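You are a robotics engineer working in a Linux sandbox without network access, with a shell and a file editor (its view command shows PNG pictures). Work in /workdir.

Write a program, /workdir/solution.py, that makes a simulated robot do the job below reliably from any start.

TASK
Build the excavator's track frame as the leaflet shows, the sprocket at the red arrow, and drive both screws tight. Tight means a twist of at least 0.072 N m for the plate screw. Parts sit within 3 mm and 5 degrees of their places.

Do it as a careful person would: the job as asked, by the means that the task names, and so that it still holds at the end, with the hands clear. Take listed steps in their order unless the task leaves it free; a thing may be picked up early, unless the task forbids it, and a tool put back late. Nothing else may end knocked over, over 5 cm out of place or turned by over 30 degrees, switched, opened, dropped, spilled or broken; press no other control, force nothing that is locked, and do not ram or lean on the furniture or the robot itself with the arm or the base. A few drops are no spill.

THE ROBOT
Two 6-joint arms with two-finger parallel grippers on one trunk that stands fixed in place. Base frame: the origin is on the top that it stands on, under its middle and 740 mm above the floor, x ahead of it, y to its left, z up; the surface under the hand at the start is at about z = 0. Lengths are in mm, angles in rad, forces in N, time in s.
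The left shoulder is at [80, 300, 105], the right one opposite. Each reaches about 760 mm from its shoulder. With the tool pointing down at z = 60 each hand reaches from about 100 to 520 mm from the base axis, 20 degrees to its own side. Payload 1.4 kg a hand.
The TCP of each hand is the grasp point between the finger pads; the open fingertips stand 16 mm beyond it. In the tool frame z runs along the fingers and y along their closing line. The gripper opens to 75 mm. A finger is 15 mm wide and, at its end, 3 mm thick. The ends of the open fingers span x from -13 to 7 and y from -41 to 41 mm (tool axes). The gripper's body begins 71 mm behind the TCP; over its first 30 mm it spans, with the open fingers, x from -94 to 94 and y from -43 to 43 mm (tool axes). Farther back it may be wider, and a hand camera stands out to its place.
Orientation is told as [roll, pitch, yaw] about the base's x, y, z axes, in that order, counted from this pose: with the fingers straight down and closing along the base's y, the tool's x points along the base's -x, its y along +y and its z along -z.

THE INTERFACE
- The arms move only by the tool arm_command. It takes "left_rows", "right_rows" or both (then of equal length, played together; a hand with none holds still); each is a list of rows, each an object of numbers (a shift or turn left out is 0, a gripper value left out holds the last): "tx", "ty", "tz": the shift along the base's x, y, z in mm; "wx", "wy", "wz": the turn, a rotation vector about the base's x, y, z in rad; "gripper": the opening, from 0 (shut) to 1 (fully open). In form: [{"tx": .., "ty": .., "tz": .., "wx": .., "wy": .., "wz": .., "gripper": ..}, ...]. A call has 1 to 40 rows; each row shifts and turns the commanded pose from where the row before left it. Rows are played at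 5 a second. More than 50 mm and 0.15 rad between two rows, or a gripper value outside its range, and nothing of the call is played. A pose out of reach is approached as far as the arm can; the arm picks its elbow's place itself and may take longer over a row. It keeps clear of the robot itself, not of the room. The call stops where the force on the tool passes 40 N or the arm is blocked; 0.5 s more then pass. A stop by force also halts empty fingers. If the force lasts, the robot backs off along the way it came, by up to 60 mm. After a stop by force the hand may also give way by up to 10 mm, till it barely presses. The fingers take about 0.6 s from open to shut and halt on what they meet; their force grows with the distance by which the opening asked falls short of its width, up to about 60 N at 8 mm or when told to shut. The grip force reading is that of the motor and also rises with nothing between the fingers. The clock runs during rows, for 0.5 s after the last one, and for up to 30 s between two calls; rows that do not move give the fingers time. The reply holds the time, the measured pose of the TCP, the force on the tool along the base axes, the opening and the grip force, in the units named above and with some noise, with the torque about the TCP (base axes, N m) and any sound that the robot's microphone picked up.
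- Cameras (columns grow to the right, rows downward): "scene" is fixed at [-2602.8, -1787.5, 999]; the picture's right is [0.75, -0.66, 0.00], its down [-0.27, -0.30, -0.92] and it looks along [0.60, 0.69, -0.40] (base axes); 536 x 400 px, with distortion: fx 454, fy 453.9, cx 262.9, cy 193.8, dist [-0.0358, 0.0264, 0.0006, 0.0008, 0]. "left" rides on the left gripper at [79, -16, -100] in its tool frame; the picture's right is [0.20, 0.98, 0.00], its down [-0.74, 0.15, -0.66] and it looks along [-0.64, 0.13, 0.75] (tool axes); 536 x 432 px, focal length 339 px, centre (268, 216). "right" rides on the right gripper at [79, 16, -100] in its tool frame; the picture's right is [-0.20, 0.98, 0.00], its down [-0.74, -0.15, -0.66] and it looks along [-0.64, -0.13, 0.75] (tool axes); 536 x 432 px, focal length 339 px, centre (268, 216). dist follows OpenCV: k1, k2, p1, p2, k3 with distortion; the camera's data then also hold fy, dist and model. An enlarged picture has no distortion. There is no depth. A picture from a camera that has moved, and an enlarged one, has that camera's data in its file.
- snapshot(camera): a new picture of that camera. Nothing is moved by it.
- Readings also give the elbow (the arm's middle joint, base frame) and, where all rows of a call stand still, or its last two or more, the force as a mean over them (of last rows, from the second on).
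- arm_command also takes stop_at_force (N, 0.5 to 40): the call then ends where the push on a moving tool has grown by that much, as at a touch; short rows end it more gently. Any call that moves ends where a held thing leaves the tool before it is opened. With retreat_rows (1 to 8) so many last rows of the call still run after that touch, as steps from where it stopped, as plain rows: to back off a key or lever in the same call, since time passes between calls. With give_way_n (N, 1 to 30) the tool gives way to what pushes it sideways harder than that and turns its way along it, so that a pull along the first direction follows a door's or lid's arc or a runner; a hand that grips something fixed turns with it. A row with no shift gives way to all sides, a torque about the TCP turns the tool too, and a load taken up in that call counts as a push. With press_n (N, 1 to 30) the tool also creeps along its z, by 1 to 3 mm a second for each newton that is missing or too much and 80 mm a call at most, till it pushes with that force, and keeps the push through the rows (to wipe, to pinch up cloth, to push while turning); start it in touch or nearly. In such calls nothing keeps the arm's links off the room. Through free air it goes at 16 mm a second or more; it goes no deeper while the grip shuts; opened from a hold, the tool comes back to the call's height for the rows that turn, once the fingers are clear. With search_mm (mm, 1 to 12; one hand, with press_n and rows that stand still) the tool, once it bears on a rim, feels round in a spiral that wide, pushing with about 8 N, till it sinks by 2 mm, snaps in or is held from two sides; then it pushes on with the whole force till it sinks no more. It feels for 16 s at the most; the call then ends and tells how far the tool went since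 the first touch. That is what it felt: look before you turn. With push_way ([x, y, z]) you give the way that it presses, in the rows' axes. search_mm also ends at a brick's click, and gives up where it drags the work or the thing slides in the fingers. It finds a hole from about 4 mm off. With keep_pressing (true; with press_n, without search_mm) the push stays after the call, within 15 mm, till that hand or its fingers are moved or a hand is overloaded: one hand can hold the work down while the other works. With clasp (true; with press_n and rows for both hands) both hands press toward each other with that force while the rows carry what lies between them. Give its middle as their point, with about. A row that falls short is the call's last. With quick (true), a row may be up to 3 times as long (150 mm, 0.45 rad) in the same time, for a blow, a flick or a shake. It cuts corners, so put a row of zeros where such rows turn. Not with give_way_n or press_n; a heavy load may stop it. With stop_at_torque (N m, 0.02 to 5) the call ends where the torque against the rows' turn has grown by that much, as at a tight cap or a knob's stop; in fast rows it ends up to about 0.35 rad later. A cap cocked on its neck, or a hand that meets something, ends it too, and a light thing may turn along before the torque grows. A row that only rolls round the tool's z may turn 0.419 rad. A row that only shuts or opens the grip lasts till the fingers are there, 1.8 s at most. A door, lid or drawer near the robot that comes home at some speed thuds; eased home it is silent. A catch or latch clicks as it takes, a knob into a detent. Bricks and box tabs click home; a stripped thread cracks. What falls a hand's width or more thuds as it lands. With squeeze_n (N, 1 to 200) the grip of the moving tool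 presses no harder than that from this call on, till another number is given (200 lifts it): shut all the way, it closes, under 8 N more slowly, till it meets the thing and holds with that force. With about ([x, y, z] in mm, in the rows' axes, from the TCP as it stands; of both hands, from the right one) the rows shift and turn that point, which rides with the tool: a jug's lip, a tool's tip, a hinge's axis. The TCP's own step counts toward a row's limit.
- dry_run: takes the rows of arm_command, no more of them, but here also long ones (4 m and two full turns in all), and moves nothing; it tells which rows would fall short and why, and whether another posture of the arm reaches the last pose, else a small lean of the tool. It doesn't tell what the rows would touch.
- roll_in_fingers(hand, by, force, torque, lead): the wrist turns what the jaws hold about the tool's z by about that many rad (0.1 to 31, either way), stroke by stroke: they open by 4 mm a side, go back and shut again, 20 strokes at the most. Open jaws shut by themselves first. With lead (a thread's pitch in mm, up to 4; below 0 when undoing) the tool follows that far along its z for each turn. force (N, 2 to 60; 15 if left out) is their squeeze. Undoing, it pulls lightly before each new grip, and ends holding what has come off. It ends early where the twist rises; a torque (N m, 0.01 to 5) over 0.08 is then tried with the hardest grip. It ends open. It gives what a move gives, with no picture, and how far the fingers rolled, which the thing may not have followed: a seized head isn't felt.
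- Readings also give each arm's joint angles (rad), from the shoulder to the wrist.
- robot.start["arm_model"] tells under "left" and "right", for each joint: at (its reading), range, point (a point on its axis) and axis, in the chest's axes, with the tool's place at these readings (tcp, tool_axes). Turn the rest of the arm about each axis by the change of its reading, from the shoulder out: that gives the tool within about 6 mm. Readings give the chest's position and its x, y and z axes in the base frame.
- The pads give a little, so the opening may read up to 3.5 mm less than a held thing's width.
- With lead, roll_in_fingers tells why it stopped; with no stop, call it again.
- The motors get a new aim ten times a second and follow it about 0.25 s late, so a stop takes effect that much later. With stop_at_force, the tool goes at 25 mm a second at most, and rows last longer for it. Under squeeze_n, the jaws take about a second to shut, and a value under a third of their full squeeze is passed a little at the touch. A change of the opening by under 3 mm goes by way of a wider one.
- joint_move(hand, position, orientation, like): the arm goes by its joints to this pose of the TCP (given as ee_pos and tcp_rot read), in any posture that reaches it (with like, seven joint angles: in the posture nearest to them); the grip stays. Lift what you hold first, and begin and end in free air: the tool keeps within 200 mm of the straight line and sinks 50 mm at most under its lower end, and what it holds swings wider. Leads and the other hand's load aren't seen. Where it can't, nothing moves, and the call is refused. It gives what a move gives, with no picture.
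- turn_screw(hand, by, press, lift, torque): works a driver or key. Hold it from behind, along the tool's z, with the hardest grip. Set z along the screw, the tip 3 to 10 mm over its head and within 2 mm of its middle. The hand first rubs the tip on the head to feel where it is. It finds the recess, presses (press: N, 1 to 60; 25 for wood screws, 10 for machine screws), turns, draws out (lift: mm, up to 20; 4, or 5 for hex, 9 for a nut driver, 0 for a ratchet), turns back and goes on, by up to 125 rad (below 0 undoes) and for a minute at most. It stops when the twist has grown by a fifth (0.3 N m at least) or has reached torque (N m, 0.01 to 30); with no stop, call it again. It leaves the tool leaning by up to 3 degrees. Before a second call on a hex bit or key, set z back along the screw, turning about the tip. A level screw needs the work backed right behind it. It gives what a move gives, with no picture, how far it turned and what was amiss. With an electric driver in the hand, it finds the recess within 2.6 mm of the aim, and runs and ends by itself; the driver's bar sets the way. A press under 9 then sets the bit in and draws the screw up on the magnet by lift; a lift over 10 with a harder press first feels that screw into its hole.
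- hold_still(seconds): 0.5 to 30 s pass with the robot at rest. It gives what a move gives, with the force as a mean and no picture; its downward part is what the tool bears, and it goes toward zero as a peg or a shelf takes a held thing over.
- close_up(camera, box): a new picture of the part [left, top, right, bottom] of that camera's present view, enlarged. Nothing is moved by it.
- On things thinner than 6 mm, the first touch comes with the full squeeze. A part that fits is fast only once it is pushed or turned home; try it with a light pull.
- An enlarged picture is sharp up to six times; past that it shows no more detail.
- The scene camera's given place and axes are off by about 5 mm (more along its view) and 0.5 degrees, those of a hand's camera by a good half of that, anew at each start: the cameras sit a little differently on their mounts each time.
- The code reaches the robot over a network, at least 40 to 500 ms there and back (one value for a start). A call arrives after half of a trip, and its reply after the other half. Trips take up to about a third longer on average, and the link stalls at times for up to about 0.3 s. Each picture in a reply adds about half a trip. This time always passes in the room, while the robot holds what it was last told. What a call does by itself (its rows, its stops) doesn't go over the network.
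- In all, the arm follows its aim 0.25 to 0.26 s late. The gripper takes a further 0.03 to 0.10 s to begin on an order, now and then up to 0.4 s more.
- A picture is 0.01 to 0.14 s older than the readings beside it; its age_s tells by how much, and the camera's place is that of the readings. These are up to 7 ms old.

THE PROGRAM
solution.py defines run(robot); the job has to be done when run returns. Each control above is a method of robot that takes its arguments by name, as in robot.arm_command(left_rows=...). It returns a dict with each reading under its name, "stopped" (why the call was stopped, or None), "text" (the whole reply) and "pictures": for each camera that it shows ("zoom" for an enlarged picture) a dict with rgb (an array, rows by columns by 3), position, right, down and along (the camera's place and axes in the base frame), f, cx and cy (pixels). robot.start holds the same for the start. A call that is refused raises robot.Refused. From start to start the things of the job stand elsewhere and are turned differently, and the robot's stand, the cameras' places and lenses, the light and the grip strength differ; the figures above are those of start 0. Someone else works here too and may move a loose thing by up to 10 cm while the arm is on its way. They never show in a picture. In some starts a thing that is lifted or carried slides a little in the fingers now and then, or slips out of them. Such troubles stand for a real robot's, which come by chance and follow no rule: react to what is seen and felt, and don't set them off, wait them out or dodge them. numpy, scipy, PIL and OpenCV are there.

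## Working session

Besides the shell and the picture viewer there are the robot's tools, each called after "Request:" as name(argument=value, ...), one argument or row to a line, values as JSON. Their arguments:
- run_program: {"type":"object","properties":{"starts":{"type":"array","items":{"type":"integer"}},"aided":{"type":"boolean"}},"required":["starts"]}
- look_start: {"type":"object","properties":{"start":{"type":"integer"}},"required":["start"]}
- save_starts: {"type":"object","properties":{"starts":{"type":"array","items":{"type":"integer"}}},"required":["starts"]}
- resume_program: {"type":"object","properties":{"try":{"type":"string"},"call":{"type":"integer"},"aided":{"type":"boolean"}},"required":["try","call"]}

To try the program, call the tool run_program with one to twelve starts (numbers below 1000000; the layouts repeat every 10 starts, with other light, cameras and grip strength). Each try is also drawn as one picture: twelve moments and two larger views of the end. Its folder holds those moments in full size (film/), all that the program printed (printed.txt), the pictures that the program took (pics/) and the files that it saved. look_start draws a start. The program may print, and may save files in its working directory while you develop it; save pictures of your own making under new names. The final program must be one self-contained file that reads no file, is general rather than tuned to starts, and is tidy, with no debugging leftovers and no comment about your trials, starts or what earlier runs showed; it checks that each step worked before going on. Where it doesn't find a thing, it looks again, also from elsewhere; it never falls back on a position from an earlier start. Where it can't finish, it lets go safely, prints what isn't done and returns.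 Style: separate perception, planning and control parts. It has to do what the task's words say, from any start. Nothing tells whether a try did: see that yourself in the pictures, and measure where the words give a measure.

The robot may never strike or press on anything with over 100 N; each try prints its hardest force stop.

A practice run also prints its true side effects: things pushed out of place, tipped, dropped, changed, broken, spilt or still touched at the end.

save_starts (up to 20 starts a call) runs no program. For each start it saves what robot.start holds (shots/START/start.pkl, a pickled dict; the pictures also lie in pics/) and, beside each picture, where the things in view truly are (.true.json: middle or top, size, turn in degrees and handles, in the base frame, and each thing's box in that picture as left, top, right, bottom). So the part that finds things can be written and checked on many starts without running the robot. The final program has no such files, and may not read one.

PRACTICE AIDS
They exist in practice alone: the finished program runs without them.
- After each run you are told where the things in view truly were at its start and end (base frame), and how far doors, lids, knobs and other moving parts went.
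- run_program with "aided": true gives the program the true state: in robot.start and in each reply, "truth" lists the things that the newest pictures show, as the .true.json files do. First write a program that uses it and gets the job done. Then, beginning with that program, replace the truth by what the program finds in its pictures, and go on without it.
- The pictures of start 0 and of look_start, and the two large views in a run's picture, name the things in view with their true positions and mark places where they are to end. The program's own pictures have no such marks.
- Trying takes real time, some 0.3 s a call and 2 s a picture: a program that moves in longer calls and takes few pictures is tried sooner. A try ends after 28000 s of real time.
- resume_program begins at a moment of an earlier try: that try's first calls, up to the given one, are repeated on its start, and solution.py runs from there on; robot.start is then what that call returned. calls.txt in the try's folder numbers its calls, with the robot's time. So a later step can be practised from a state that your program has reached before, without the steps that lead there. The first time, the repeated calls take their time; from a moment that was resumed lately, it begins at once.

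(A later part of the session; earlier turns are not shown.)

```bash
cd /workdir; cat src/g_hand.py src/h_bench.py
```

```text
from f_plan import *
# ======================================================================================================
# Control: one hand
# ======================================================================================================

ROW_KEYS = ("tx", "ty", "tz", "wx", "wy", "wz")
STILL = np.zeros(6)
SINK = np.array([0.0, 0.0, -1.0, 0.0, 0.0, 0.0])


class Setback(Exception):
    """A step did not work out; the weight tells how much that speaks against trying again."""

    def __init__(self, complaint, weight=1):
        super().__init__(complaint)
        self.weight = weight


def as_rows(steps):
    return [dict(zip(ROW_KEYS, map(float, step))) for step in steps]


def steps_between(poses):
    return [difference(b, a) for a, b in zip(poses, poses[1:])]


def thinned(items, count):
    """At most so many of the items, evenly spread and ending with the last."""
    return items[::-1][::(len(items) - 1) // count + 1][::-1]


class Hand:
    """Moves one arm in the room's true coordinates, and takes its pictures.

    load is the thing between its fingers, with its pose in the tool's frame.
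    """

    def __init__(self, robot, side):
        self.robot, self.side = robot, side
        self.arm = ArmModel(robot.start, side, self.leeway)
        self.focal = robot.start["pictures"][side]["f"]
        self.load = None
        self.take(robot.start)
        self.arm.mount = camera_mount(View(robot.start["pictures"][side], self.arm, self.q, self.opening))

    def take(self, reply):
        self.q = read_joints(reply, self.side)
        self.read = read_tool(reply, self.side)
        self.opening = reply[self.side + "_opening"]
        self.push = reply[self.side + "_contact_force"][2]
        self.twist = reply[self.side + "_torque"][2]

    @property
    def tool(self):
        return self.arm.real(self.arm.posture(self.q), self.read)

    @property
    def point(self):
        """The point of the tool that is steered: the foot of its load, else its fingertips."""
        return self.load.pose[:3, 3] if self.load else FINGERTIP

    @property
    def carried(self):
        """The load's pose in the room."""
        return self.tool @ self.load.pose

    @property
    def holds(self):
        """Whether the fingers are as far apart as their load asks."""
        if not self.load:
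            return False
        shape = self.load.shape
        return abs(self.opening - PLATE_WIDTH) < 5 if shape is PLATE else 2 < self.opening < 2 * shape.radius + 3

    def play(self, steps, opening=None, **options):
        """Plays rows of shifts and turns; returns whether the stop on torque that was asked for came."""
        rows = as_rows(steps)
        if opening is not None:
            rows[0]["gripper"] = float(np.clip(opening / FULL_OPENING, 0, 1))
        for first in range(0, len(rows), 40):
            reply = self.robot.arm_command(**{self.side + "_rows": rows[first:first + 40]}, **options)
            self.take(reply)
            if reply["stopped"] and "stop_at_torque" in options and "torque" in reply["stopped"]:
                return True
            if reply["stopped"]:
                raise Setback(f"the {self.side} arm stopped: {reply['stopped']}")
        return False

    def readings_along(self, way):
        """The tool's readings, a row apart, on the way through these joint readings with all joints moving evenly."""
        readings = [self.read]
        for start, goal in zip([self.q] + way, way):
            steps = np.array(steps_between([self.arm.forward(q)[0] for q in np.linspace(start, goal, 9)]))
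            longest = np.maximum(np.linalg.norm(steps[:, :3], axis=1) / 40, np.linalg.norm(steps[:, 3:], axis=1) / 0.12)
            readings += [self.arm.forward(q)[0] for q in np.linspace(start, goal, int(8 * longest.max()) + 2)[1:]]
        return readings

    def short_of(self, readings):
        """For each of these readings of the tool, whether the robot would fall short of it when it takes them in turn."""
        try:
            reply = self.robot.dry_run(**{self.side + "_rows": as_rows(steps_between([self.read] + readings))})
        except self.robot.Refused:
            return np.ones(len(readings), bool)
        listed = re.search(r"fall short: row ([\d, ]+)", reply["text"])
        return np.isin(1 + np.arange(len(readings)), [int(row) for row in re.findall(r"\d+", listed[1] if listed else "")])

    def would_pass(self, way):
        """Whether the robot, which keeps its arms off its own body, would go through these joint readings."""
        return not self.short_of(thinned(self.readings_along(way)[1:], 40)).any()

    def leeway(self, high, low):
        """The most of LEEWAYS by which the robot lets the tool stray between these joint readings; 0 if it won't go there."""
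        lead_in = self.readings_along([np.r_[q[0], TUCKED[1:5], q[5]] for q in (self.q, high)] + [high])
        top, bottom = self.arm.forward(high)[0], shifted(self.arm.forward(low)[0], -2 * UP)
        line = [top, nudged(top, difference(bottom, top) / 2), bottom]
        rings = [[shifted(middle, radius * heading(angle)) for middle in middles for angle in np.radians([0, 90, 180, 270])]
                 for radius, middles in zip(LEEWAYS[1:], (line[::-1], line))]
        short = self.short_of(thinned(lead_in[1:], 13) + line + rings[0] + rings[1])[-27:]
        return max((room for room, count in zip(LEEWAYS, (3, 15, 27)) if not short[:count].any()), default=0.0)

    def swing(self, way, opening=None):
        self.play(steps_between(self.readings_along(way)) + [STILL] * 2, opening)
        if np.abs(self.q - way[-1]).max() > 0.15:
            raise Setback(f"the {self.side} arm fell short of its goal")

    def reading_for(self, tool, near=None):
        q = self.arm.solve(tool, self.q if near is None else near, margin=-0.1)
        return self.arm.reading(self.arm.posture(self.q if q is None else q), tool)

    def line(self, tool, stride=20.0):
        """Goes to a pose in a straight line, by stride mm a row."""
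        whole = difference(self.reading_for(tool), self.read)
        count = int(max(norm(whole[:3]) / stride, norm(whole[3:]) / min(0.12, 0.01 * stride))) + 1
        self.play([whole / count] * count)

    def rise(self, level=TRAVEL_LEVEL, stride=10.0):
        """Lifts the fingertips straight up to that level."""
        if apply(self.tool, FINGERTIP)[2] < level - 3:
            self.line(raised_to(self.tool, level), stride)

    def twirl(self, point, first, last, step=0.14, opening=None, **options):
        """Turns the upright hand, with its fingertips at that point, from one yaw to another."""
        readings, q = [], self.q
        for yaw in np.linspace(first, last, int(abs(last - first) / step) + 2):
            tool = tips_at(point, hand_rotation(yaw))
            solved = self.arm.solve(tool, q, margin=-0.1)
            q = q if solved is None else solved
            readings.append(self.arm.reading(self.arm.posture(q), tool))
        return self.play(steps_between(readings), opening, **options)

    def miss(self, tool):
        """How far the steered point is from where that pose has it."""
        return apply(tool, self.point) - apply(self.tool, self.point)

    def settle(self, tool, within=0.4, tries=8):
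        """Works against friction and sag until the steered point is where that pose has it."""
        target, asked = self.reading_for(tool), self.read
        for _ in range(tries):
            step, off = difference(target, self.read), norm(self.miss(tool))
            if off < within and norm(step[3:]) < 0.008 * max(1.0, within):
                break
            if off + norm((asked - self.read)[:3, 3]) > 16:
                raise Setback(f"the {self.side} arm is held back")
            step *= 0.8 if off > 2 else 0.6
            asked = nudged(asked, step)
            self.play([step])

    def go(self, tool, stride, within):
        self.line(tool, stride)
        self.settle(tool, within)

    def lower(self, tool, stride=3.0, lean=6.0, within=2.0):
        """Sinks straight down to a pose in short steps, steering by the readings and pausing where it has strayed.

        It gives up once lean mm of commanded way have brought it no deeper or it bears hard, and takes that push back.
        Returns the height that is left.
        """
        target, pushed, pauses = self.reading_for(tool), 0.0, 12
        while (left := -self.miss(tool)[2]) > 0.4:
            if pushed > lean or self.push > 22:
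                self.play([-0.7 * max(pushed, 3.0) * SINK])
                break
            pausing = pauses > 0 and norm(self.miss(tool)[:2]) > within
            step = 0.7 * difference(target, self.read)
            step[:2] = np.clip(step[:2], -1.5, 1.5)
            step[2] = 0.0 if pausing else -min(max(0.8 * left, 0.8), stride)
            self.play([step])
            sunk = max(0.0, left + self.miss(tool)[2])
            pushed, pauses = max(0.0, pushed - step[2] - 1.3 * sunk), pauses - pausing
        return left

    def touch_down(self, way):
        """Sinks by a millimetre at a time, for at most that way, until the hand bears lightly on something."""
        pushed = 0.0
        for _ in range(way):
            before = self.read[2, 3]
            self.play([SINK])
            pushed = max(0.0, pushed + 1 - 1.3 * (before - self.read[2, 3]))
            if pushed > 3.5 or pushed > 1.5 and self.push > 6:
                return True
        return False

    def grip(self, squeeze):
        self.play([STILL], 0, squeeze_n=squeeze)

    def open(self, opening):
        self.load = None
        self.play([STILL], opening)

    def rest(self):
        self.take(self.robot.hold_still(seconds=0.5))

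    def enlarged(self, low, high):
        return self.robot.close_up(camera=self.side, box=[float(n) for n in (*low, *high)])["pictures"]["zoom"]

    def view_of(self, picture):
        view = View(picture, self.arm, self.q, self.opening)
        self.read = view.reading
        return view

    def look(self, point=None, width=None):
        """A picture; given a point of the room, one that shows about width mm around it."""
        local = None if point is None else apply(inverse(self.tool @ self.arm.camera_on_tool), point)
        zoom = 1 if point is None else min(6.0, PICTURE_SIZE[1] * local[2] / self.focal / width)
        if zoom < 1.05:
            return self.view_of(self.robot.snapshot(camera=self.side)["pictures"][self.side])
        half = PICTURE_SIZE / zoom / 2
        middle = np.clip(local[:2] / local[2] * self.focal + PICTURE_SIZE / 2, half, PICTURE_SIZE - half)
        return self.view_of(self.enlarged(middle - half, middle + half))

    def look_sharply(self):
        """The camera's whole view in twice the detail."""
        half = PICTURE_SIZE / 2
        tiles = [[self.enlarged(half * (x, y), half * (x + 1, y + 1)) for x in (0, 1)] for y in (0, 1)]
        return self.view_of(dict(tiles[0][0], rgb=np.vstack([np.hstack([tile["rgb"] for tile in row]) for row in tiles])))
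from g_hand import *
# ======================================================================================================
# Control: getting about over the bench and keeping track of what stands on it
# ======================================================================================================


class Bench:
    """What is known of the things on the table."""

    def __init__(self):
        self.frame = self.plate = self.rest = None
        self.loose, self.filled, self.screwed, self.plate_on = [], [], {}, False
        self.map, self.accounted, self.mistaken = TableMap(), [], []
        self.clutter = np.zeros((0, 4))

    @property
    def sheets(self):
        return [sheet for sheet in (self.frame, self.plate) if sheet]

    def lacking(self):
        """The shapes of which too few are known."""
        needed = [seat.shape for seat in SEATS if seat not in self.filled] + [SCREW] * (len(POSTS) - len(self.screwed))
        known = [thing.shape for thing in self.loose]
        return [shape for shape in PARTS if known.count(shape) < needed.count(shape)]

    def fill(self, seat):
        self.filled.append(seat)
        self.frame.shape = Frame(self.filled)

    def forget(self, point):
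        """Takes the loose part at that point off the list."""
        self.loose = [thing for thing in self.loose if norm((thing.middle - point)[:2]) > 8]

    def remap(self):
        self.accounted += [thing.hull for thing in self.loose + self.sheets]
        self.clutter = self.map.clutter(self.accounted)

    def columns(self, without=None, plate=True):
        """All that stands on the table as upright columns, except for the one at the given point."""
        columns = [thing.column for thing in self.loose]
        if self.frame:
            columns += [(*apply(self.frame.pose, (pin.x, pin.y, 0))[:2], pin.radius, pin.top + 1) for pin in self.frame.shape.solids]
            columns += [(*apply(self.frame.pose, (*post, 0))[:2], SCREW.radius, 42) for post in self.screwed]
            columns += [(x, y, 4, SHEET) for x, y, _ in apply(self.frame.pose, sheet_rim(10) * (0.97, 0.86, 1))]
        if self.plate and plate:
            columns += [(x, y, 10, z + PLATE_THICKNESS) for x, y, z in apply(self.plate.pose, sheet_rim(12) * (0.93, 0.64, 1))]
        if self.rest is not None:
            columns += [(*apply(self.rest, (x, 0, 0))[:2], 21, REST_LEVEL) for x in range(-45, 46, 15)]
        columns = np.reshape(columns, (-1, 4))
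        if without is not None:
            columns = columns[np.linalg.norm(columns[:, :2] - without[:2], axis=1) > 3]
        return np.vstack([columns, self.clutter, MAST])

    def free_spots(self, radius):
        """Points of the bare table that have this much room around them."""
        roomy = morph(self.map.bare, cv2.MORPH_ERODE, 2 * radius / MAP_CELL)
        points, columns = MAP[::6, ::6][roomy[::6, ::6]], self.columns()
        gaps = np.hypot(points[:, :1] - columns[:, 0], points[:, 1:2] - columns[:, 1]) - columns[:, 2]
        return points[gaps.min(1) > radius]


class Scout:
    """Takes the arms from place to place, calibrates them and finds things."""

    def __init__(self, robot):
        self.hands = [Hand(robot, "right"), Hand(robot, "left")]
        self.bench = Bench()
        self.colours = {}

    @property
    def ready(self):
        """The hands that have been calibrated."""
        return [hand for hand in self.hands if hand in self.colours]

    def columns(self, hand, without=None, plate=True):
        """What is in this hand's way while the other one is parked."""
        other = self.hands[hand is self.hands[0]].arm
        balls = arm_balls(other, PARKED, 0)[-len(BODY_BALLS) - len(LINK_BALLS):]
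        arm = balls[:, [0, 1, 3, 2]] + np.outer(balls[:, 3], (0, 0, 0, 1))
        return np.vstack([self.bench.columns(without, plate), arm] + [ARM_BASE + (*each.arm.base, 0) for each in self.hands])

    def unfold(self):
        for hand in self.hands:
            hand.swing([np.r_[hand.q[0], FOLDED[1:]], PARKED], 0)

    def park(self, but=None):
        for hand in self.hands:
            if hand is not but and np.abs(hand.q - PARKED).max() > 0.1:
                self.swing(hand, PARKED)

    def make_ready(self, hand, opening):
        """Parks the other arm and sets the fingers, as the robot judges a move by how both stand now."""
        self.park(but=hand)
        if not hand.load and abs(hand.opening - opening) > 2:
            hand.open(opening)

    def travel(self, hand, q, opening=None):
        self.park(but=hand)
        self.swing(hand, q, opening)

    def swing(self, hand, q, opening=None):
        if q is None:
            raise Setback(f"the {hand.side} arm doesn't reach there")
        load = load_balls(hand.load.shape, hand.load.pose) if hand.load else ()
        opening = None if hand.load else opening
        ways = plan_ways(hand.arm, hand.q, q, max(hand.opening, opening or 0), self.columns(hand), load)
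        way = next(filter(hand.would_pass, ways), None)
        if way is None:
            raise Setback(f"the {hand.side} arm has no free way")
        hand.swing(way, opening)

    def look_from(self, hand, q, point=None, width=None):
        self.travel(hand, q, 0)
        hand.rest()
        return hand.look(point, width)

    def overlook(self, hand, q, sharply=False):
        """A picture from high above, and the hulls of the robot in it."""
        self.travel(hand, q, 0)
        hand.rest()
        return hand.look_sharply() if sharply else hand.look(), robot_hulls([(each.arm, each.q) for each in self.hands])

    def prepare(self, hand):
        """Shows a hand the table and calibrates its arm by the arms' feet, the frame and the side plate."""
        bench, sightings, unmeasured = self.bench, [], []
        pictures = [self.overlook(hand, q) for q in NEAR_OVERLOOKS]
        colour = TableColour([view for view, _ in pictures])
        for view, _ in pictures:
            sightings += self.landmarks(view, colour, unmeasured)
        for q in FAR_OVERLOOKS:
            if not (bench.frame and (bench.plate or bench.rest is not None)):
                pictures.append(self.overlook(hand, q))
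                sightings += self.landmarks(pictures[-1][0], colour, unmeasured)
        learn(hand.arm, sightings, unmeasured)
        for view, hulls in pictures:
            view.update()
            bench.map.add(Overview(view, colour, hulls))
        bench.remap()
        for sheet, count in zip(bench.sheets[bench.plate_on:], (8, 5) if unmeasured else (5, 5)):
            points = [apply(sheet.pose, (x, 0, 5)) for x in (0, -50, 50, 20, -20)]
            views = plan_views(hand.arm, points, self.columns(hand), 35)
            for q, point in most_telling(hand.arm, views, working_postures(hand.arm), count):
                with suppress(Setback):
                    view = self.look_from(hand, q, point, 240)
                    fit = fit_sheet_freely(view, sheet.shape, sheet.pose)
                    if fit.share > 0.7:
                        sightings.append(Sighting(view, sheet, fit))
            learn(hand.arm, sightings, unmeasured)
        bench.remap()
        self.colours[hand] = colour

    def landmarks(self, view, colour, unmeasured):
        """The sightings in a picture from above; sheets that are found for the first time join the unmeasured."""
        bench, sightings = self.bench, []
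        for shape, fit in find_sheets(view, colour) if not bench.filled else []:
            name, level = ("frame", 0.0) if shape is FRAME else ("plate", REST_LEVEL)
            if getattr(bench, name) is None:
                setattr(bench, name, Thing(shape, levelled(fit.pose, level)))
                unmeasured.append(getattr(bench, name))
            if norm(difference(fit.pose, getattr(bench, name).pose) * (1, 1, 0, 0, 0, 300)) < 90:
                sightings.append(Sighting(view, getattr(bench, name), fit))
        for thing in [Thing(ARM_FOOT, pose(hand.arm.base)) for hand in self.hands] + bench.sheets[-1:] * bool(bench.filled):
            if len(view.outline(thing.shape, thing.pose)[0]) > 30:
                fit = fit_sheet_freely(view, thing.shape, thing.pose)
                if fit.share > 0.85 and fit.count > 30:
                    sightings.append(Sighting(view, thing, fit))
        return sightings

    def scan(self, hand, q):
        """Brings what is known of the loose parts up to date with what is seen from there."""
        bench = self.bench
        view, hulls = self.overlook(hand, q, sharply=True)
        overview = Overview(view, self.colours[hand], hulls)
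        bench.map.add(overview)
        scale = view.eye[2] / view.f
        sheets = [sheet.hull for sheet in bench.sheets]
        odd, clear = overview.odd_pixels(sheets), overview.open_to_view() & ~covered(view, sheets, 3 / scale)
        for thing in list(bench.loose):
            there = covered(view, [thing.hull])
            if there.any() and clear[there].all() and view.in_picture(view.pixels(thing.hull)).all() and not odd[there].any():
                bench.loose.remove(thing)
        odd &= ~covered(view, [thing.hull for thing in bench.loose] + bench.mistaken, 6 / scale)
        while spot := thickest_spot(view, odd):
            pixel, patch = spot
            odd_point = view.on_level(pixel, 10)
            thing = None
            if min(each.arm.radius(odd_point) for each in self.hands) < REACH:
                close = hand.look(odd_point, 100)
                thing = identify(close, overview.colour, close.pixels(odd_point), 8 + 0.6 * scale * patch.sum() ** 0.5)
            if thing and all(norm((thing.middle - other.middle)[:2]) > 8 for other in bench.loose):
                bench.loose.append(thing)
                explained = covered(view, [thing.hull], 6 / scale)
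                patch = explained if (explained & patch).any() else patch
            odd &= ~patch

    def take_stock(self, shapes, near=None):
        """Looks over the table until all parts of these shapes that are still needed are known, beginning near that point."""
        def distance(hand, q):
            return 0 if near is None else norm((hand.arm.real_at(q)[:3, 3] - near)[:2])

        for hand in sorted(self.hands, key=lambda hand: near is not None and (hand not in self.ready, hand.arm.radius(near))):
            for overlooks in (NEAR_OVERLOOKS[::-1], FAR_OVERLOOKS[::-1]):
                for q in sorted(overlooks, key=lambda q: distance(hand, q)):
                    if set(shapes) & set(self.bench.lacking()):
                        if hand not in self.ready:
                            self.prepare(hand)
                        self.scan(hand, q)
        self.bench.remap()

    def looks_at(self, hand, point, distance):
        """Pictures of that point from about that far, each from another side."""
        views = plan_views(hand.arm, [point], self.columns(hand), 25, (distance, 0.75 * distance))
        for q, _ in views[:3] + views[3::7]:
            with suppress(Setback):
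                if keeps_clear(hand.arm, [q]):
                    yield self.look_from(hand, q)

    def stations(self, hand, point):
        """Has the hand see a point from where it is, if that is over it, and then from two other sides."""
        if norm((hand.tool[:3, 3] - point)[:2]) < 40:
            yield
        hand.rise()
        yield from itertools.islice(self.looks_at(hand, point, 170), 2)

    def find_again(self, hand, sheet):
        """Measures where the frame or the plate lies after it may have been moved."""
        level = sheet.pose[2, 3]
        for view in itertools.islice(self.looks_at(hand, sheet.pose[:3, 3], 320), 4):
            guess = search(view, sheet.shape, levelled(sheet.pose, level), 115, np.radians(np.arange(-40, 41, 2.5)), level=True)[0]
            fits = [fit_sheet_freely(view, sheet.shape, guess)]
            fits += [fit for shape, fit in find_sheets(view, self.colours[hand]) if shape.name == sheet.shape.name]
            fit = max(fits, key=lambda fit: fit.share * fit.count)
            if fit.share > 0.65 and fit.count > 60:
                sheet.pose = fit.pose if sheet.shape is PLATE else levelled(fit.pose, 0.0)
                return
        raise Setback(f"the {sheet.shape.name} isn't to be seen")
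```

```bash
cd /workdir; sed -n 1,290p src/i_job.py
```

```text
from h_bench import *
# ======================================================================================================
# Control: picking parts up and getting them to where they belong
# ======================================================================================================


def poised(load, tool, foot, axis=UP):
    """The pose close to that of the tool in which the load stands along the axis with its foot at that point."""
    return upright(tool @ load.pose, foot, axis) @ inverse(load.pose)


class Mode(Enum):
    DIRECT = "carried straight to its place"
    RELAY = "carried to a spot on the way there"
    SHOVE = "pushed out of a place where it can't be gripped"


@dataclass
class Route:
    """What a hand does next to get a part to its place."""
    hand: Hand
    thing: Thing
    transfer: Transfer
    merit: float
    mode: Mode = Mode.DIRECT


class Handler(Scout):
    """Picks loose parts up, sets them down and hands them on from arm to arm."""

    def __init__(self, robot):
        super().__init__(robot)
        self.hand, self.grasp, self.last_place = self.hands[0], None, None

    def approach(self, hand, grasp):
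        self.hand, self.grasp = hand, grasp
        self.travel(hand, grasp.postures[0], grasp.opening)

    def reach_for(self, hand, thing, grasp):
        """Brings the hand down to a grasp at a part, following what the camera shows; returns the correction."""
        shape, plate, correction = thing.shape, self.bench.plate, pose()
        turns = np.radians(np.arange(-24, 25, 6)) if thing.lies else shape.turns
        self.last_place = thing.middle
        self.approach(hand, grasp)
        self.bench.forget(thing.middle)
        for height, reach, within in ((45, 20, 3.0), (6, 4, 0.5)):
            middle = thing.middle
            hand.go(raised_to(correction @ grasp.tool, thing.hull[:, 2].max() + height), 12, within)
            view = hand.look(middle, 2 * (max(shape.radius, 12 * thing.lies) + reach) + 25)
            fit = fit_lying([view], shape, thing.pose, reach, turns, [(PLATE, plate.pose)] if plate else [])
            if not fit.good:
                raise Setback(f"the {shape.name} isn't where it was seen")
            swing = turn(UP * (top_heading(fit.pose) - top_heading(thing.pose)) * thing.lies)
            thing.pose = fit.pose if thing.lies else upright(fit.pose, fit.pose[:3, 3])
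            correction = shifted(turned_about(middle, swing), thing.middle - middle) @ correction
        if hand.lower(correction @ grasp.tool) > 3:
            raise Setback(f"something is in the way at the {shape.name}")
        return correction

    def pick(self, hand, thing, grasp):
        self.reach_for(hand, thing, grasp)
        held = inverse(hand.tool) @ thing.pose
        held[1, 3] = 0
        hand.grip(30)
        hand.load = Thing(thing.shape, held)
        if not hand.holds:
            raise Setback(f"the fingers missed the {thing.shape.name}")
        hand.rise()

    def shove(self, hand, thing, transfer):
        """Pushes a part over the table; it then has to be found anew."""
        correction = self.reach_for(hand, thing, transfer.pick)
        first, last = correction @ transfer.pick.tool, correction @ transfer.put.tool
        hand.line(last, 4)
        hand.line(shifted(last, 6 * unit((first - last)[:3, 3]) + 2 * UP), 4)
        hand.rise(stride=6)

    def measure_load(self, hand, others=(), keep_depth=False):
        """Measures how the part sits between the fingers; returns the picture."""
        shape = hand.load.shape
        view = hand.look(apply(hand.carried, UP * shape.height / 3), 2 * shape.radius + 34)
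        fit = fit_held(view, shape, hand.carried, others)
        if not fit.good:
            raise Setback(f"the {shape.name} isn't seen between the fingers")
        seen = at_distance(fit.pose, view.eye, norm(hand.carried[:3, 3] - view.eye)) if keep_depth else fit.pose
        hand.load.pose = inverse(view.tool) @ seen
        return view

    def set_down(self, hand, grasp):
        """Sets the load on the table at that grasp; it then has to be found anew."""
        def aim(height):
            return shifted(grasp.tool, (height - apply(grasp.tool @ load.pose, load.shape.hull)[:, 2].min()) * UP)

        load = hand.load
        self.approach(hand, grasp)
        hand.go(aim(8), 10, 1.0)
        hand.lower(aim(-0.5), lean=3.0)
        self.last_place = hand.carried[:3, 3]
        hand.open(pick_opening(load.shape))
        hand.rise(stride=6)

    def spots(self, near):
        """Free places on the table where a part can be left for either arm, the handiest first."""
        spots = self.bench.free_spots(38)
        reach = [np.abs(np.linalg.norm(spots - hand.arm.base, axis=1) - 330) for hand in self.ready]
        return spots[np.argsort(np.max(reach, axis=0) + 0.1 * np.linalg.norm(spots - near, axis=1))][:90:3]

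    def put_aside(self, hand):
        """Stands the load on a free place."""
        for spot in self.spots(hand.carried[:3, 3]):
            if put := plan_put(hand.arm, hand.load, spot, self.columns(hand), hand.load.shape.safe_lean):
                return self.set_down(hand, put)
        raise Setback(f"there is no place to leave the {hand.load.shape.name}")

    def transfer(self, hand, thing, foot, lean=0.0):
        if hand.arm.radius(thing.middle) > REACH:
            return None
        self.make_ready(hand, pick_opening(thing.shape))
        return plan_transfer(hand.arm, thing, foot, self.columns(hand, thing.middle), self.columns(hand, foot), lean)

    def direct_route(self, things, foot):
        """The best route that brings one of these parts straight to that point, or None."""
        best = None
        for hand in self.ready:
            if not (best and best.merit > FAIR_MERIT):
                transfers = [(thing, self.transfer(hand, thing, foot)) for thing in things]
                best = best_of([best] + [Route(hand, thing, way, way.merit) for thing, way in transfers if way])
        return best

    def relay_route(self, things, foot):
        """The best route that first leaves one of these parts where it is taken on from more easily, or None."""
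        self.park()
        best, spots = None, self.spots(foot)
        onward = ((spot, self.direct_route([Thing(things[0].shape, pose(spot))], foot)) for spot in spots[:12])
        for spot, route in itertools.islice(((spot, route) for spot, route in onward if route), 4):
            for hand, thing in itertools.product(self.ready, things):
                if way := self.transfer(hand, thing, spot, thing.shape.safe_lean * thing.lies):
                    best = best_of([best, Route(hand, thing, way, rating(way.merit, route.merit) - RELAY_COST, Mode.RELAY)])
            if best and best.merit > FAIR_MERIT - RELAY_COST:
                break
        for spot, hand, thing in itertools.product(spots[:8], self.ready, things):
            if thing.lies and not (best and best.merit > FAIR_MERIT - 2 * RELAY_COST):
                way = plan_turning(hand.arm, thing, spot, self.columns(hand, thing.middle))
                best = best_of([best, way and Route(hand, thing, way, way.merit - 2 * RELAY_COST, Mode.RELAY)])
        return best

    def shoving_route(self, things):
        """The best route that pushes one of these parts to where it has more room, or None."""
        best = None
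        for hand, thing in itertools.product(self.ready, things):
            if not (best and best.merit > FAIR_MERIT) and hand.arm.radius(thing.middle) < REACH:
                self.make_ready(hand, thing.column[2])
                if way := plan_shove(hand.arm, thing, self.columns(hand, thing.middle)):
                    best = best_of([best, Route(hand, thing, way, way.merit, Mode.SHOVE)])
        return best

    def route(self, things, foot):
        """The best route for one of these parts, or None; the second arm is called in where the first has no fair one."""
        best = self.direct_route(things, foot)
        if not (best and best.merit > FAIR_MERIT):
            best = best_of([best, self.relay_route(things, foot)])
        if not (best and best.merit > FAIR_MERIT - RELAY_COST) and len(self.ready) < len(self.hands):
            self.prepare(self.hands[1])
            return self.route(things, foot)
        if not (best and best.merit > POOR_MERIT):
            best = best_of([best, self.shoving_route(things)])
        return best if best and best.merit > LEAST_MERIT else None

    def follow(self, route):
        if route.mode is Mode.SHOVE:
            return self.shove(route.hand, route.thing, route.transfer)
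        self.pick(route.hand, route.thing, route.transfer.pick)
        if route.mode is Mode.RELAY:
            self.set_down(route.hand, route.transfer.put)

    def fetch(self, shape, foot):
        """Gets a part of that shape into a hand, over that point; returns the hand and the grasp that sets it there."""
        bench = self.bench
        for _ in range(7):
            if load := self.hand.load:
                put = load.shape is shape and plan_put(self.hand.arm, load, foot, self.columns(self.hand, foot))
                if put:
                    self.approach(self.hand, put)
                    return self.hand, put
                self.put_aside(self.hand)
            self.take_stock([shape], self.last_place)
            things = [thing for thing in bench.loose if thing.shape is shape]
            if not things:
                bench.mistaken.clear()
                raise Setback(f"no {shape.name} is to be seen", weight=3)
            if route := self.route(things, foot):
                self.follow(route)
            else:
                bench.mistaken += [thing.hull for thing in things]
                bench.loose = [thing for thing in bench.loose if thing not in things]
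        raise Setback(f"no {shape.name} can be brought to its place", weight=2)


# ======================================================================================================
# The job
# ======================================================================================================

PATIENCE = 8


class Builder(Handler):
    """Takes the leaflet's steps in their order."""

    def steps(self):
        """Each step as its name and the function that takes it."""
        yield "finding the frame and the parts", self.survey
        for number, seat in enumerate(SEATS, 1):
            yield f"fitting part {number} ({seat.shape.name})", partial(self.mount, seat)
        yield "laying the side plate on", self.lay_plate
        for number, post in enumerate(POSTS, 1):
            yield f"setting screw {number}", partial(self.set_screw, post)
        for number, post in enumerate(POSTS, 1):
            yield f"driving screw {number}", partial(self.drive_screw, post)
        yield "trying screw 1 once more", partial(self.drive_screw, POSTS[0])

    def build(self):
        """Takes all steps; returns the names of those that aren't done."""
        steps = list(self.steps())
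        while steps and self.persist(*steps[0]):
            steps.pop(0)
        self.withdraw()
        return [name for name, _ in steps]

    def persist(self, name, step):
        patience = PATIENCE
        while patience > 0:
            try:
                if patience < PATIENCE:
                    self.recover()
                step()
                self.grasp = None
                return True
            except Setback as setback:
                print(f"Setback in {name}: {setback}")
                patience -= setback.weight
        return False

    def free_hands(self):
        """Opens fingers that are down and hold nothing, and lifts both hands."""
        for hand in self.hands:
            hand.rest()
            if not hand.holds and apply(hand.tool, FINGERTIP)[2] < TRAVEL_LEVEL - 10:
                hand.open(min(hand.opening + 6, FULL_OPENING))
            hand.load = hand.load if hand.holds else None
            hand.rise(stride=5)

    def recover(self):
        """Gets clear after a setback, and looks where the frame and the plate are now."""
        bench = self.bench
        if self.grasp:
            self.hand.arm.failed.append(self.grasp.postures[-1])
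        self.grasp = None
        if self.hand.load:
            self.last_place = self.hand.carried[:3, 3]
            if self.hand.load.shape is PLATE:
                bench.plate = Thing(PLATE, levelled(self.hand.carried, REST_LEVEL))
        self.free_hands()
        if self.hand.load and self.hand.load.shape is PLATE:
            bench.plate = None
        if self.hand in self.ready:
            for sheet in bench.sheets[bench.plate_on:]:
                self.find_again(self.hand, sheet)

    def withdraw(self):
        """Leaves what a hand still holds on the table, and parks both arms."""
        with suppress(Setback):
            self.free_hands()
            if self.hand.load and self.hand.load.shape is PLATE:
                self.lay_plate_down(self.hand, self.bench.rest)
            elif self.hand.load:
                self.put_aside(self.hand)
        with suppress(Setback):
            self.park()

    def survey(self):
        if not self.ready:
            self.unfold()
        for hand in self.hands:
            if len(self.bench.sheets) < 2 or not self.ready:
                self.prepare(hand)
        if len(self.bench.sheets) < 2:
            raise Setback("the frame or the side plate isn't to be seen")
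        self.take_stock(PARTS)

    def measure(self, hand, sheet, close=None):
```

```bash
cd /workdir; sed -n 290,560p src/i_job.py; cat dev/dv.py dev/build.py
```

```text
    def measure(self, hand, sheet, close=None):
        """Measures the frame or the plate under the hand, in a wide picture and a close one from the same place."""
        others = [(hand.load.shape, hand.carried)] if hand.load else []
        views = [hand.look()] + [close] * bool(close)
        fit = fit_lying(views, sheet.shape, sheet.pose, 10, np.radians(np.arange(-4.5, 5, 1.5)), others)
        if not fit.good:
            raise Setback(f"the {sheet.shape.name} isn't where it was")
        sheet.pose = fit.pose
        if self.bench.plate_on:
            self.bench.frame.pose = levelled(fit.pose, 0.0)

    def let_go_near(self, point):
        """Whether the last part left the fingers over that point."""
        return not self.hand.load and self.last_place is not None and norm((self.last_place - point)[:2]) < 25

    def mount(self, seat):
        """Puts a part on its seat, unless one that slipped has landed there."""
        frame = self.bench.frame
        frame.pose = levelled(frame.pose, 0.0)
        point = apply(frame.pose, (*seat.at, seat.level))
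        if not (self.let_go_near(point) and self.is_seated(self.hand, seat)):
            self.slide_on(*self.fetch(seat.shape, point), seat)
            if not self.is_seated(self.hand, seat):
                raise Setback(f"the {seat.shape.name} isn't down on its seat")
        self.bench.fill(seat)

    def slide_on(self, hand, put, seat):
        """Slides the part in the hand down its pin."""
        def aim(level):
            return poised(hand.load, put.tool, apply(frame.pose, (*seat.at, level)), frame.pose[:3, 2])

        frame = self.bench.frame
        hand.go(aim(seat.pin_top + 14), 8, 1.5)
        self.measure(hand, frame, self.measure_load(hand))
        hand.go(aim(seat.pin_top + 3), 8, 0.6)
        for _ in range(5):
            hand.go(aim(seat.entry + 3), 4, 0.5)
            self.measure(hand, frame, self.measure_load(hand))
            hand.settle(aim(seat.entry + 2))
            if hand.lower(aim(seat.entry - 5), 1.5, within=0.7) < 1:
                break
        else:
            raise Setback(f"the {seat.shape.name} doesn't go over its pin")
        hand.lower(aim(seat.level + 0.5), 5.0)
        self.last_place = hand.carried[:3, 3]
        hand.open(release_opening(seat.shape))
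        hand.rise(55, 8)

    def is_seated(self, hand, seat):
        """Looks whether a part is down on that seat; one that is stuck on the pin counts as loose."""
        bench, frame = self.bench, self.bench.frame
        point = apply(frame.pose, (*seat.at, seat.level + 14))
        bench.forget(point)
        for _ in self.stations(hand, point):
            close = hand.look(point, 2 * seat.shape.radius + 50)
            self.measure(hand, frame, close)
            others = [(other.shape, frame.pose @ other.pose) for other in bench.filled if other.at != seat.at]
            fit = fit_on_pin(close, seat.shape, frame.pose @ seat.pose, (0, 4, 8, 13, 18, 23), others)
            if fit.good:
                hand.rise()
                stuck = apply(inverse(frame.pose), fit.pose[:3, 3])[2] > seat.level + 4
                bench.loose += [Thing(seat.shape, fit.pose)] * int(stuck)
                return not stuck
        return False

    def lift_plate(self):
        bench, plate = self.bench, self.bench.plate
        seat = levelled(bench.frame.pose, POST_TOP)
        for hand in self.hands:
            if hand not in self.ready:
                self.prepare(hand)
            self.make_ready(hand, PLATE_OPENING)
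            hold = plan_plate_hold(hand.arm, plate.pose, seat, self.columns(hand, plate=False))
            if hold is not None:
                break
        else:
            raise Setback("no arm can both lift the side plate and lay it on")
        self.hand = hand
        self.travel(hand, above(hand.arm, plate.pose @ hold), PLATE_OPENING)
        for height in (28, 10):
            hand.go(shifted(plate.pose @ hold, (height + 2) * UP), 10, 0.6)
            self.measure(hand, plate)
        if hand.lower(plate.pose @ hold) > 2.5:
            raise Setback("something is in the way at the side plate")
        held = inverse(hand.tool) @ plate.pose
        hand.grip(60)
        hand.load = Thing(PLATE, held)
        if not hand.holds:
            raise Setback("the fingers missed the side plate")
        bench.plate, bench.rest = None, plate.pose if bench.rest is None else bench.rest
        hand.rise(stride=6)

    def lay_plate_down(self, hand, place):
        tool = place @ inverse(hand.load.pose)
        self.travel(hand, above(hand.arm, tool))
        hand.go(shifted(tool, 10 * UP), 8, 1.0)
        hand.lower(tool)
        hand.open(PLATE_OPENING)
        self.bench.plate = Thing(PLATE, place)
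        hand.rise()

    def lay_plate(self):
        """Lays the side plate over all pins, arrow over arrow."""
        def aim(level, aside=0.0):
            return frame.pose @ pose((0, aside, level)) @ inverse(hand.load.pose)

        def roomy(aside):
            grasp = judge_grasp(hand.arm, aim(48, aside), PLATE_WIDTH, columns, 50)
            return (grasp and keeps_clear(hand.arm, grasp.postures)
                    and clearance(arm_balls(hand.arm, grasp.postures[1], PLATE_WIDTH, load_balls(PLATE, hand.load.pose)), columns) > 6)

        bench, frame = self.bench, self.bench.frame
        if not self.hand.load:
            self.lift_plate()
        hand, columns = self.hand, self.columns(self.hand)
        frame.pose = levelled(frame.pose, 0.0)
        sides = [next(filter(roomy, (75 * side, 60 * side, 45 * side)), None) for side in (-1, 1)]
        sides = list(filter(None, sides)) or [0.0]
        self.travel(hand, above(hand.arm, aim(48, sides[0])))
        for _ in range(3):
            hand.rise(48)
            seen = []
            for aside in sides:
                hand.line(aim(48, aside), 15)
                hand.rest()
                self.measure_plate_in_hand(hand)
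                self.measure(hand, frame)
                seen.append(frame.pose)
            frame.pose = nudged(seen[0], difference(seen[-1], seen[0]) / 2)
            hand.line(aim(44), 10)
            for _ in range(3):
                hand.go(aim(AXLE_TOP + 3), 4, 0.4)
                if hand.lower(aim(POST_TOP), 1.5, within=0.7) < 2:
                    return self.release_plate(hand)
        raise Setback("the side plate doesn't go over the pins")

    def measure_plate_in_hand(self, hand):
        view = hand.look()
        guess = search(view, PLATE, hand.carried, 12, np.radians(np.arange(-4, 5)))[0]
        fit = refine([view], PLATE, guess, [3] * 3 + [0.04] * 3)
        if not fit.good:
            raise Setback("the side plate isn't seen between the fingers")
        hand.load.pose = inverse(view.tool) @ fit.pose

    def release_plate(self, hand):
        bench = self.bench
        bench.plate = Thing(PLATE, hand.carried)
        hand.open(PLATE_OPENING)
        hand.rise(stride=8)
        self.measure(hand, bench.plate)
        off = difference(bench.plate.pose, bench.frame.pose @ pose(POST_TOP * UP))
        if off[2] > 3.5 or norm(off[:2]) > 3:
            raise Setback("the side plate isn't down on the posts")
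        bench.plate_on = True

    def set_screw(self, post):
        """Sets a screw into its post, unless one that slipped has landed there."""
        point = apply(self.bench.plate.pose, (*post, -2))
        if not (self.let_go_near(point) and self.stands_in_hole(self.hand, post)):
            self.insert_screw(*self.fetch(SCREW, point), post)
            if not self.stands_in_hole(self.hand, post):
                raise Setback("the screw doesn't stand in its hole")

    def insert_screw(self, hand, put, post):
        """Feels for the plate with the screw in the hand, then sinks it through the hole."""
        def aim(height, aside=0.0):
            return poised(hand.load, put.tool, apply(plate.pose, (post[0], post[1] + aside, PLATE_THICKNESS + height)))

        def height_of(point):
            return apply(inverse(plate.pose), point)[2] - PLATE_THICKNESS

        plate = self.bench.plate
        hand.go(aim(8, -6), 8, 1.0)
        self.measure(hand, plate, self.measure_load(hand))
        hand.line(aim(3, -6), 8)
        if not hand.touch_down(12):
            raise Setback("the screw doesn't meet the plate")
        view = self.measure_load(hand)
        self.measure(hand, plate, view)
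        foot = hand.carried[:3, 3]
        distance = norm(foot - view.eye) * height_of(view.eye) / (height_of(view.eye) - height_of(foot))
        hand.load.pose = inverse(hand.tool) @ at_distance(hand.carried, view.eye, distance)
        for _ in range(10):
            hand.play([-2.5 * SINK])
            hand.line(aim(2.5), 3)
            self.measure(hand, plate, self.measure_load(hand, keep_depth=True))
            hand.settle(aim(1.5), 0.5)
            hand.play([SINK * (height_of(hand.carried[:3, 3]) + 2.5) / 4] * 4)
            hand.play([SINK])
            if height_of(hand.carried[:3, 3]) < -1.5:
                hand.lower(aim(SCREW_TRAVEL - SCREW_LENGTH), 2.0, 3.0)
                self.measure_load(hand, [(PLATE, plate.pose)], keep_depth=True)
                if height_of(hand.carried[:3, 3]) < -3:
                    break
                hand.play([-2.5 * SINK] * 2)
        else:
            raise Setback("the screw doesn't go into its hole")
        self.last_place = hand.carried[:3, 3]
        hand.open(SCREW_OPENING)
        hand.line(shifted(hand.tool, 6 * UP), 3)

    def stands_in_hole(self, hand, post):
        """Looks whether a screw stands in that post, and notes how high."""
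        for _ in self.stations(hand, apply(self.bench.plate.pose, (*post, PLATE_THICKNESS))):
            gap = self.gap_under_head(hand, post, (SCREW_TRAVEL, 7, 9))
            if gap is not None:
                hand.rise()
                self.bench.screwed[post] = gap
                return True
        return False

    def gap_under_head(self, hand, post, guesses):
        """Measures the plate and how high a screw's head stands over it; None where the screw isn't seen."""
        plate = self.bench.plate
        close = hand.look(apply(plate.pose, (*post, PLATE_THICKNESS + guesses[0])), 40)
        self.measure(hand, plate, close)
        home = plate.pose @ pose((*post, PLATE_THICKNESS - SCREW_LENGTH))
        fit = fit_on_pin(close, SCREW, home, guesses, [(PLATE, plate.pose)])
        return float(fit.pose[2, 3] - home[2, 3]) if fit.good else None

    def drive_screw(self, post):
        """Turns a screw in with the fingertips, stroke by stroke, until twice in a row its twist stops the hand."""
        def over_post(height):
            return apply(plate.pose, (*post, PLATE_THICKNESS + height))

        def grip_height():
            return max(bench.screwed[post] - 0.5, 1.0)

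        bench, plate = self.bench, self.bench.plate
        for hand in self.ready:
            self.make_ready(hand, SCREW_OPENING)
            first, last = plan_stroke(hand.arm, over_post(1), self.columns(hand, over_post(1)))
            if first - last > 0.5:
                break
        else:
            raise Setback("no hand has room to turn the screw")
        self.hand, rotation, stops = hand, hand_rotation(first), 0
        self.travel(hand, above(hand.arm, tips_at(over_post(0), rotation)), SCREW_OPENING)
        hand.go(tips_at(over_post(14), rotation), 10, 1.5)
        self.measure(hand, plate)
        for _ in range(int(60 / (first - last)) + 6):
            hand.go(tips_at(over_post(grip_height() + 1), rotation), 3, 1.5)
            gap = self.gap_under_head(hand, post, [bench.screwed[post]])
            bench.screwed[post] = bench.screwed[post] if gap is None else gap
            if stops >= 2 and bench.screwed[post] < 1:
                return hand.rise()
            hand.settle(tips_at(over_post(grip_height()), rotation), 0.7)
            hand.grip(20)
            if hand.opening < 5:
                raise Setback("the fingers missed the screw's head")
            stopped = hand.twirl(over_post(grip_height()), first, last, 0.05 if stops else 0.14, stop_at_torque=0.1)
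            stops = stops + 1 if stopped else 0
            reached = first - 1.6 + wrap(hand_yaw(hand.tool) - first + 1.6)
            bench.screwed[post] = max(0.0, bench.screwed[post] - SCREW_PITCH * (first - reached) / (2 * np.pi))
            hand.open(SCREW_OPENING)
            hand.play([-1.5 * SINK])
            hand.twirl(over_post(grip_height() + 1.5), reached, first)
        raise Setback("the screw doesn't get tight")


def run(robot):
    undone = Builder(robot).build()
    print("Not done: " + "; ".join(undone) + "." if undone else "The track frame is built and both screws are tight.")
import sys; sys.path[:0]=['/workdir/src','/workdir/dev']
import built
from built import *
import pickle,time
np.set_printoptions(suppress=True,precision=2,linewidth=200)
LOG=[]; TRACE=[]
_view_of=Hand.view_of
def _vo(self,picture):
    v=_view_of(self,picture); LOG.append(dict(tag=sys._getframe(2).f_code.co_name,side=self.side,rgb=cv2.imencode('.png',v.rgb)[1],f=v.f,centre=v.centre,read_tool=v.reading,q=self.q.copy(),opening=v.opening,errors=self.arm.errors.copy(),mount=self.arm.mount,truth=getattr(self.robot,'truth',None),t=getattr(self,'time',0),load=self.load and (self.load.shape.name,self.load.pose.copy()))); print(f'[{len(LOG)-1}]',end=''); return v
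Hand.view_of=_vo
_take=Hand.take
def take(self,reply):
    extra=[l for l in reply['text'].split('\n') if not l.startswith(('left_','right_','chest','time')) and 'joints allow' not in l and 'stops so far' not in l and 'of its own' not in l and l!='taken']
    if extra or reply['stopped']: print('  !',self.side,reply['time'],reply['stopped'],extra)
    self.time=reply['time']; self.F=np.array(reply[self.side+'_contact_force']); self.G=reply[self.side+'_grasp_force']
    return _take(self,reply)
Hand.take=take
class Spy:
    def __init__(s,robot): s._r=robot; s.start=robot.start; s.Refused=robot.Refused; s.truth=robot.start.get('truth'); s.n=0
    def __getattr__(s,k):
        f=getattr(s._r,k)
        def g(**kw):
            o=f(**kw); s.n+=1
            if o.get('truth'): s.truth=o['truth']
            return o
        return g
_play=Hand.play
def play(self,steps,opening=None,**o):
    a=self.tool
    try: return _play(self,steps,opening,**o)
    finally: TRACE.append(dict(by=sys._getframe(1).f_code.co_name,side=self.side,t=self.time,n=getattr(self.robot,'n',0),pic=len(LOG),cmd=np.sum(steps,0),did=difference(self.tool,a),tip=apply(self.tool,FINGERTIP),pt=apply(self.tool,self.point),F=self.F,G=self.G,tw=self.twist,op=self.opening,q=self.q,tool=self.tool))
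Hand.play=play
def save(robot,**k): pickle.dump(dict(start=robot.start,pics=LOG,trace=TRACE,**k),open('log.pkl','wb'))
def true(robot,name,near=None):
    ts=[t for t in robot.truth if t['name']==name]
    if near is not None: ts.sort(key=lambda t:norm(np.array(t['centre'][:2])-near[:2]))
    return ts[0] if ts else None
def tpose(t): return flat_pose(t['centre'][0],t['centre'][1],np.radians(t['yaw']),t['foot_top_z'][0])
def rgb_of(p): return p['rgb'] if p['rgb'].ndim==3 else cv2.imdecode(p['rgb'],1)
def view_of(d,k,arm=None):
    p=d['pics'][k]
    if arm is None:
        arm=ArmModel(d['start'],p['side']); arm.mount=p['mount']; arm.errors=p['errors']
    cam=p['read_tool']@arm.given_mount
    return View(dict(rgb=rgb_of(p),f=p['f'],cx=p['centre'][0]+.5,cy=p['centre'][1]+.5,position=cam[:3,3],right=cam[:3,0],down=cam[:3,1],along=cam[:3,2]),arm,p['q'],p['opening'])
def tipped(start,side):
    arm=ArmModel(start,side); arm.mount=camera_mount(View(start['pictures'][side],arm,read_joints(start,side),75)); return arm
def loadrun(r):
    import glob
    return pickle.load(open(glob.glob(f'/workdir/runs/{r}*/log.pkl')[0],'rb'))
def overlay(v,things,k=1,others=()):
    im=cv2.resize(v.rgb,None,fx=k,fy=k,interpolation=cv2.INTER_CUBIC)
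    for (s,p),c in zip(things,itertools.cycle([(0,255,0),(255,0,255),(0,255,255),(255,60,0)])):
        for u in v.outline(s,p,others)[1]: cv2.circle(im,tuple(np.round((u+0.5)*k-0.5).astype(int)),0 if k<2 else 1,c,-1)
    return im
def true_columns(layout,skip=()):
    C=[(0,0,52,70),(0,0,25,900),(60,300,45,130),(60,-300,45,130)]
    for t in layout:
        if 'size' not in t or t['name'] in ('plate rest','track frame') or any(t is s for s in skip): continue
        T=tpose(t); a,b,h=t['size']; top=t['foot_top_z'][1]
        if a<60: C.append((*t['centre'][:2],a/2*(1.3 if 'electric' in t['name'] else 1),top)); continue
        for x in np.arange(-a/2+8,a/2,16):
            for y in np.arange(-b/2+8,b/2,16):
                p=apply(T,(x,y,0)); C.append((p[0],p[1],10,min(top,(y+b/2+8)*1.4) if 'leaflet' in t['name'] else top))
    return np.array(C,float)
LAY=pickle.load(open('/workdir/dev/layouts.pkl','rb'))
SH={s.name:s for s in PARTS}
NAMED={**SH,'PLATE':PLATE,'FRAME':FRAME,**{f'seat{i}':s for i,s in enumerate(SEATS)}}
class _P(pickle.Pickler):
    def persistent_id(s,o):
        if isinstance(o,Spy): return 'robot'
        for k,v in NAMED.items():
            if o is v: return k
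    def reducer_override(s,o):
        if isinstance(o,View): return _mkview,(o.__dict__.setdefault('_jpg',None) is None and o.__dict__.update(_jpg=cv2.imencode('.jpg',o.rgb,[1,93])[1]) or o._jpg,{k:v for k,v in o.__dict__.items() if k not in ('rgb','lab','edge_field','_jpg')})
        return NotImplemented
def _mkview(png,d):
    v=View.__new__(View); v.__dict__.update(d); v.rgb=cv2.imdecode(png,1); return v
def checkpoint(robot,J,name):
    with open(f'ck_{name}.pkl','wb') as f: _P(f).dump(J)
def restore(robot,path):
    class U(pickle.Unpickler):
        def persistent_load(s,k): return robot if k=='robot' else NAMED[k]
    return U(open('/workdir/runs/'+path,'rb')).load()

# ---- tracing
def fmt(p): return f"{np.round(p[:3,3],1)} lean {np.degrees(lean_of(p)):.1f} yaw {np.degrees(yaw_of(p)):.1f}"
def wrapf(name,show):
    f=getattr(built,name)
    def g(*a,**k):
        r=f(*a,**k); m=show(r,*a,**k)
        if m: print('   ',name,m)
        return r
    setattr(built,name,g)
def wrapm(cls,name,show,before=None):
    f=getattr(cls,name)
    def g(self,*a,**k):
        if before: print(before(self,*a,**k))
        r=f(self,*a,**k); m=show and show(r,self,*a,**k)
        if m: print('   ',name,m)
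        return r
    g.__name__=name; setattr(cls,name,g)
def show_route(r,*a):
    if not r: return 'none'
    t=r.transfer
    return f"{r.mode.name} {r.merit:.0f} {r.hand.side} {r.thing.middle.round()} lies {r.thing.lies} pick q {t.pick.postures[1].round(2)} yaw {np.degrees(hand_yaw(t.pick.tool)):.0f} gap {t.pick.gap:.0f} merit {t.pick.merit:.0f}+{t.put.merit:.0f} tilt {np.pi-lean_of(t.pick.tool):.2f} put q {t.put.postures[1].round(2)} gap {t.put.gap:.0f} at {t.put.tool[:3,3].round()}"
def trace():
    sf=lambda r,shape: f"{shape.name} {fmt(r.pose)} share {r.share:.2f} n {r.count}"
    wrapf('fit_lying',lambda r,v,shape,*a,**k: sys._getframe(2).f_code.co_name!='fit_part' and sf(r,shape))
    wrapf('fit_held',lambda r,v,shape,g,*a,**k: f"{shape.name} moved {np.round(v.tool[:3,:3].T@(r.pose-g)[:3,3],1)} lean {np.degrees(lean_of(r.pose)):.1f} share {r.share:.2f} n {r.count}")
    wrapf('fit_on_pin',lambda r,v,shape,seat,*a,**k: f"{shape.name} off {np.round((r.pose-seat)[:3,3],1)} lean {np.degrees(lean_of(r.pose)):.1f} share {r.share:.2f} n {r.count}")
    wrapf('identify',lambda r,v,c,px,reach: f"{r.shape.name} {fmt(r.pose)}" if r else f"none at {v.on_level(px,10).round()}")
    wrapf('learn',lambda r,arm,s,u: f"{np.round(r,1)} {[fmt(t.pose) for t in u]} base {arm.errors[21:24].round(1)}")
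    wrapf('plan_stroke',lambda r,*a: f"{r[0]-r[1]:.2f}")
    wrapf('plan_plate_hold',lambda r,*a: 'none' if r is None else f"{r[:3,3].round()} {np.degrees(np.pi-lean_of(r)):.0f}")
    wrapm(Handler,'route',show_route)
    wrapm(Handler,'shoving_route',show_route)
    wrapm(Hand,'lower',lambda r,h,tool,*a,**k: f"left {r:.1f} miss {h.miss(tool).round(1)} F {h.push}")
    wrapm(Hand,'grip',lambda r,h,*a: sys._getframe(2).f_code.co_name!='drive_screw' and f"opening {h.opening}")
    wrapm(Hand,'twirl',lambda r,h,*a,**k: k and f"stop {r} twist {h.twist} opening {h.opening}")
    wrapm(Hand,"would_pass",lambda r,h,way: not r and f"no {len(way)} {np.round(way[-1],2).tolist()}")
    wrapm(Scout,'prepare',None,lambda s,h: f'  prepare {h.side}')
    wrapm(Scout,'find_again',lambda r,s,h,sheet: fmt(sheet.pose))
class Enough(Exception): pass
def develop(robot,resume=None,step=0,stop=None,strokes=None):
    robot=Spy(robot); t0=time.time(); trace()
    J=restore(robot,f'{resume}/ck_{step}.pkl') if resume else Builder(robot)
    if not hasattr(J.bench.map,'airy'):
        from t_carve import remake
        J.bench.map=remake(resume)[1]; J.bench.remap()
    steps=list(J.steps())[:stop]; persist=Builder.persist; k=STEP; k[0]=step
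    def p(self,name,f):
        checkpoint(robot,self,k[0]); print(f"== {k[0]} {name} call {robot.n} sim {max(getattr(h,'time',0) for h in self.hands)} real {time.time()-t0:.0f}"); k[0]+=1
        cnt[0]=0; sys.stdout.flush()
        try: return persist(self,name,f)
        except Enough: self.hand.rise(); return True
    cnt=[0]; tw=Hand.twirl
    def twirl(self,*a,**kw):
        r=tw(self,*a,**kw); cnt[0]+=not kw
        if strokes and cnt[0]>=strokes: raise Enough()
        return r
    Hand.twirl=twirl
    Builder.persist=p; Builder.steps=lambda self: steps[step:]
    try: undone=J.build()
    finally: save(robot)
    print('UNDONE',undone,'sim',max(h.time for h in J.hands),'real',round(time.time()-t0))
def layout_of(robot):
    t=[t for t in robot.start['truth'] if t['name'] in('track frame','side plate')]
    for k in range(10):
        if all(any(u['name']==v['name'] and norm(np.subtract(u['centre'],v['centre']))<3 for u in LAY[k] if 'centre' in u) for v in t): return k
def let_fall(h,why):
    print('  INJECTED DROP',why,h.load.shape.name,h.carried[:3,3].round())
    h.play([STILL],min(75,h.opening+16)); h.play([STILL],0); raise Setback('the held thing left the tool')
def inject(rise=(),over=()):
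    """test faults: lets the load fall in these steps, at the top of the lift or over its place"""
    rise,over=list(rise),list(over); r0=Hand.rise; m0=Handler.measure_load
    def r(self,*a,**k):
        r0(self,*a,**k)
        if self.load and STEP[0]-1 in rise and sys._getframe(1).f_code.co_name in('pick','lift_plate'): rise.remove(STEP[0]-1); let_fall(self,'rise')
    def m(self,hand,*a,**k):
        if STEP[0]-1 in over: over.remove(STEP[0]-1); let_fall(hand,'over')
        return m0(self,hand,*a,**k)
    Hand.rise=r; Handler.measure_load=m
STEP=[0]
import glob,re,sys
out=[]
for f in sorted(glob.glob('/workdir/src/[a-z]_*.py')):
    s=re.sub(r'^from [a-z]_\w+ import \*\n','',open(f).read(),flags=re.M)
    out.append(s.strip('\n')+'\n')
open('/workdir/dev/built.py','w').write('\n\n'.join(out))
if len(sys.argv)>1: open('/workdir/solution.py','w').write('\n\n'.join(out))
```

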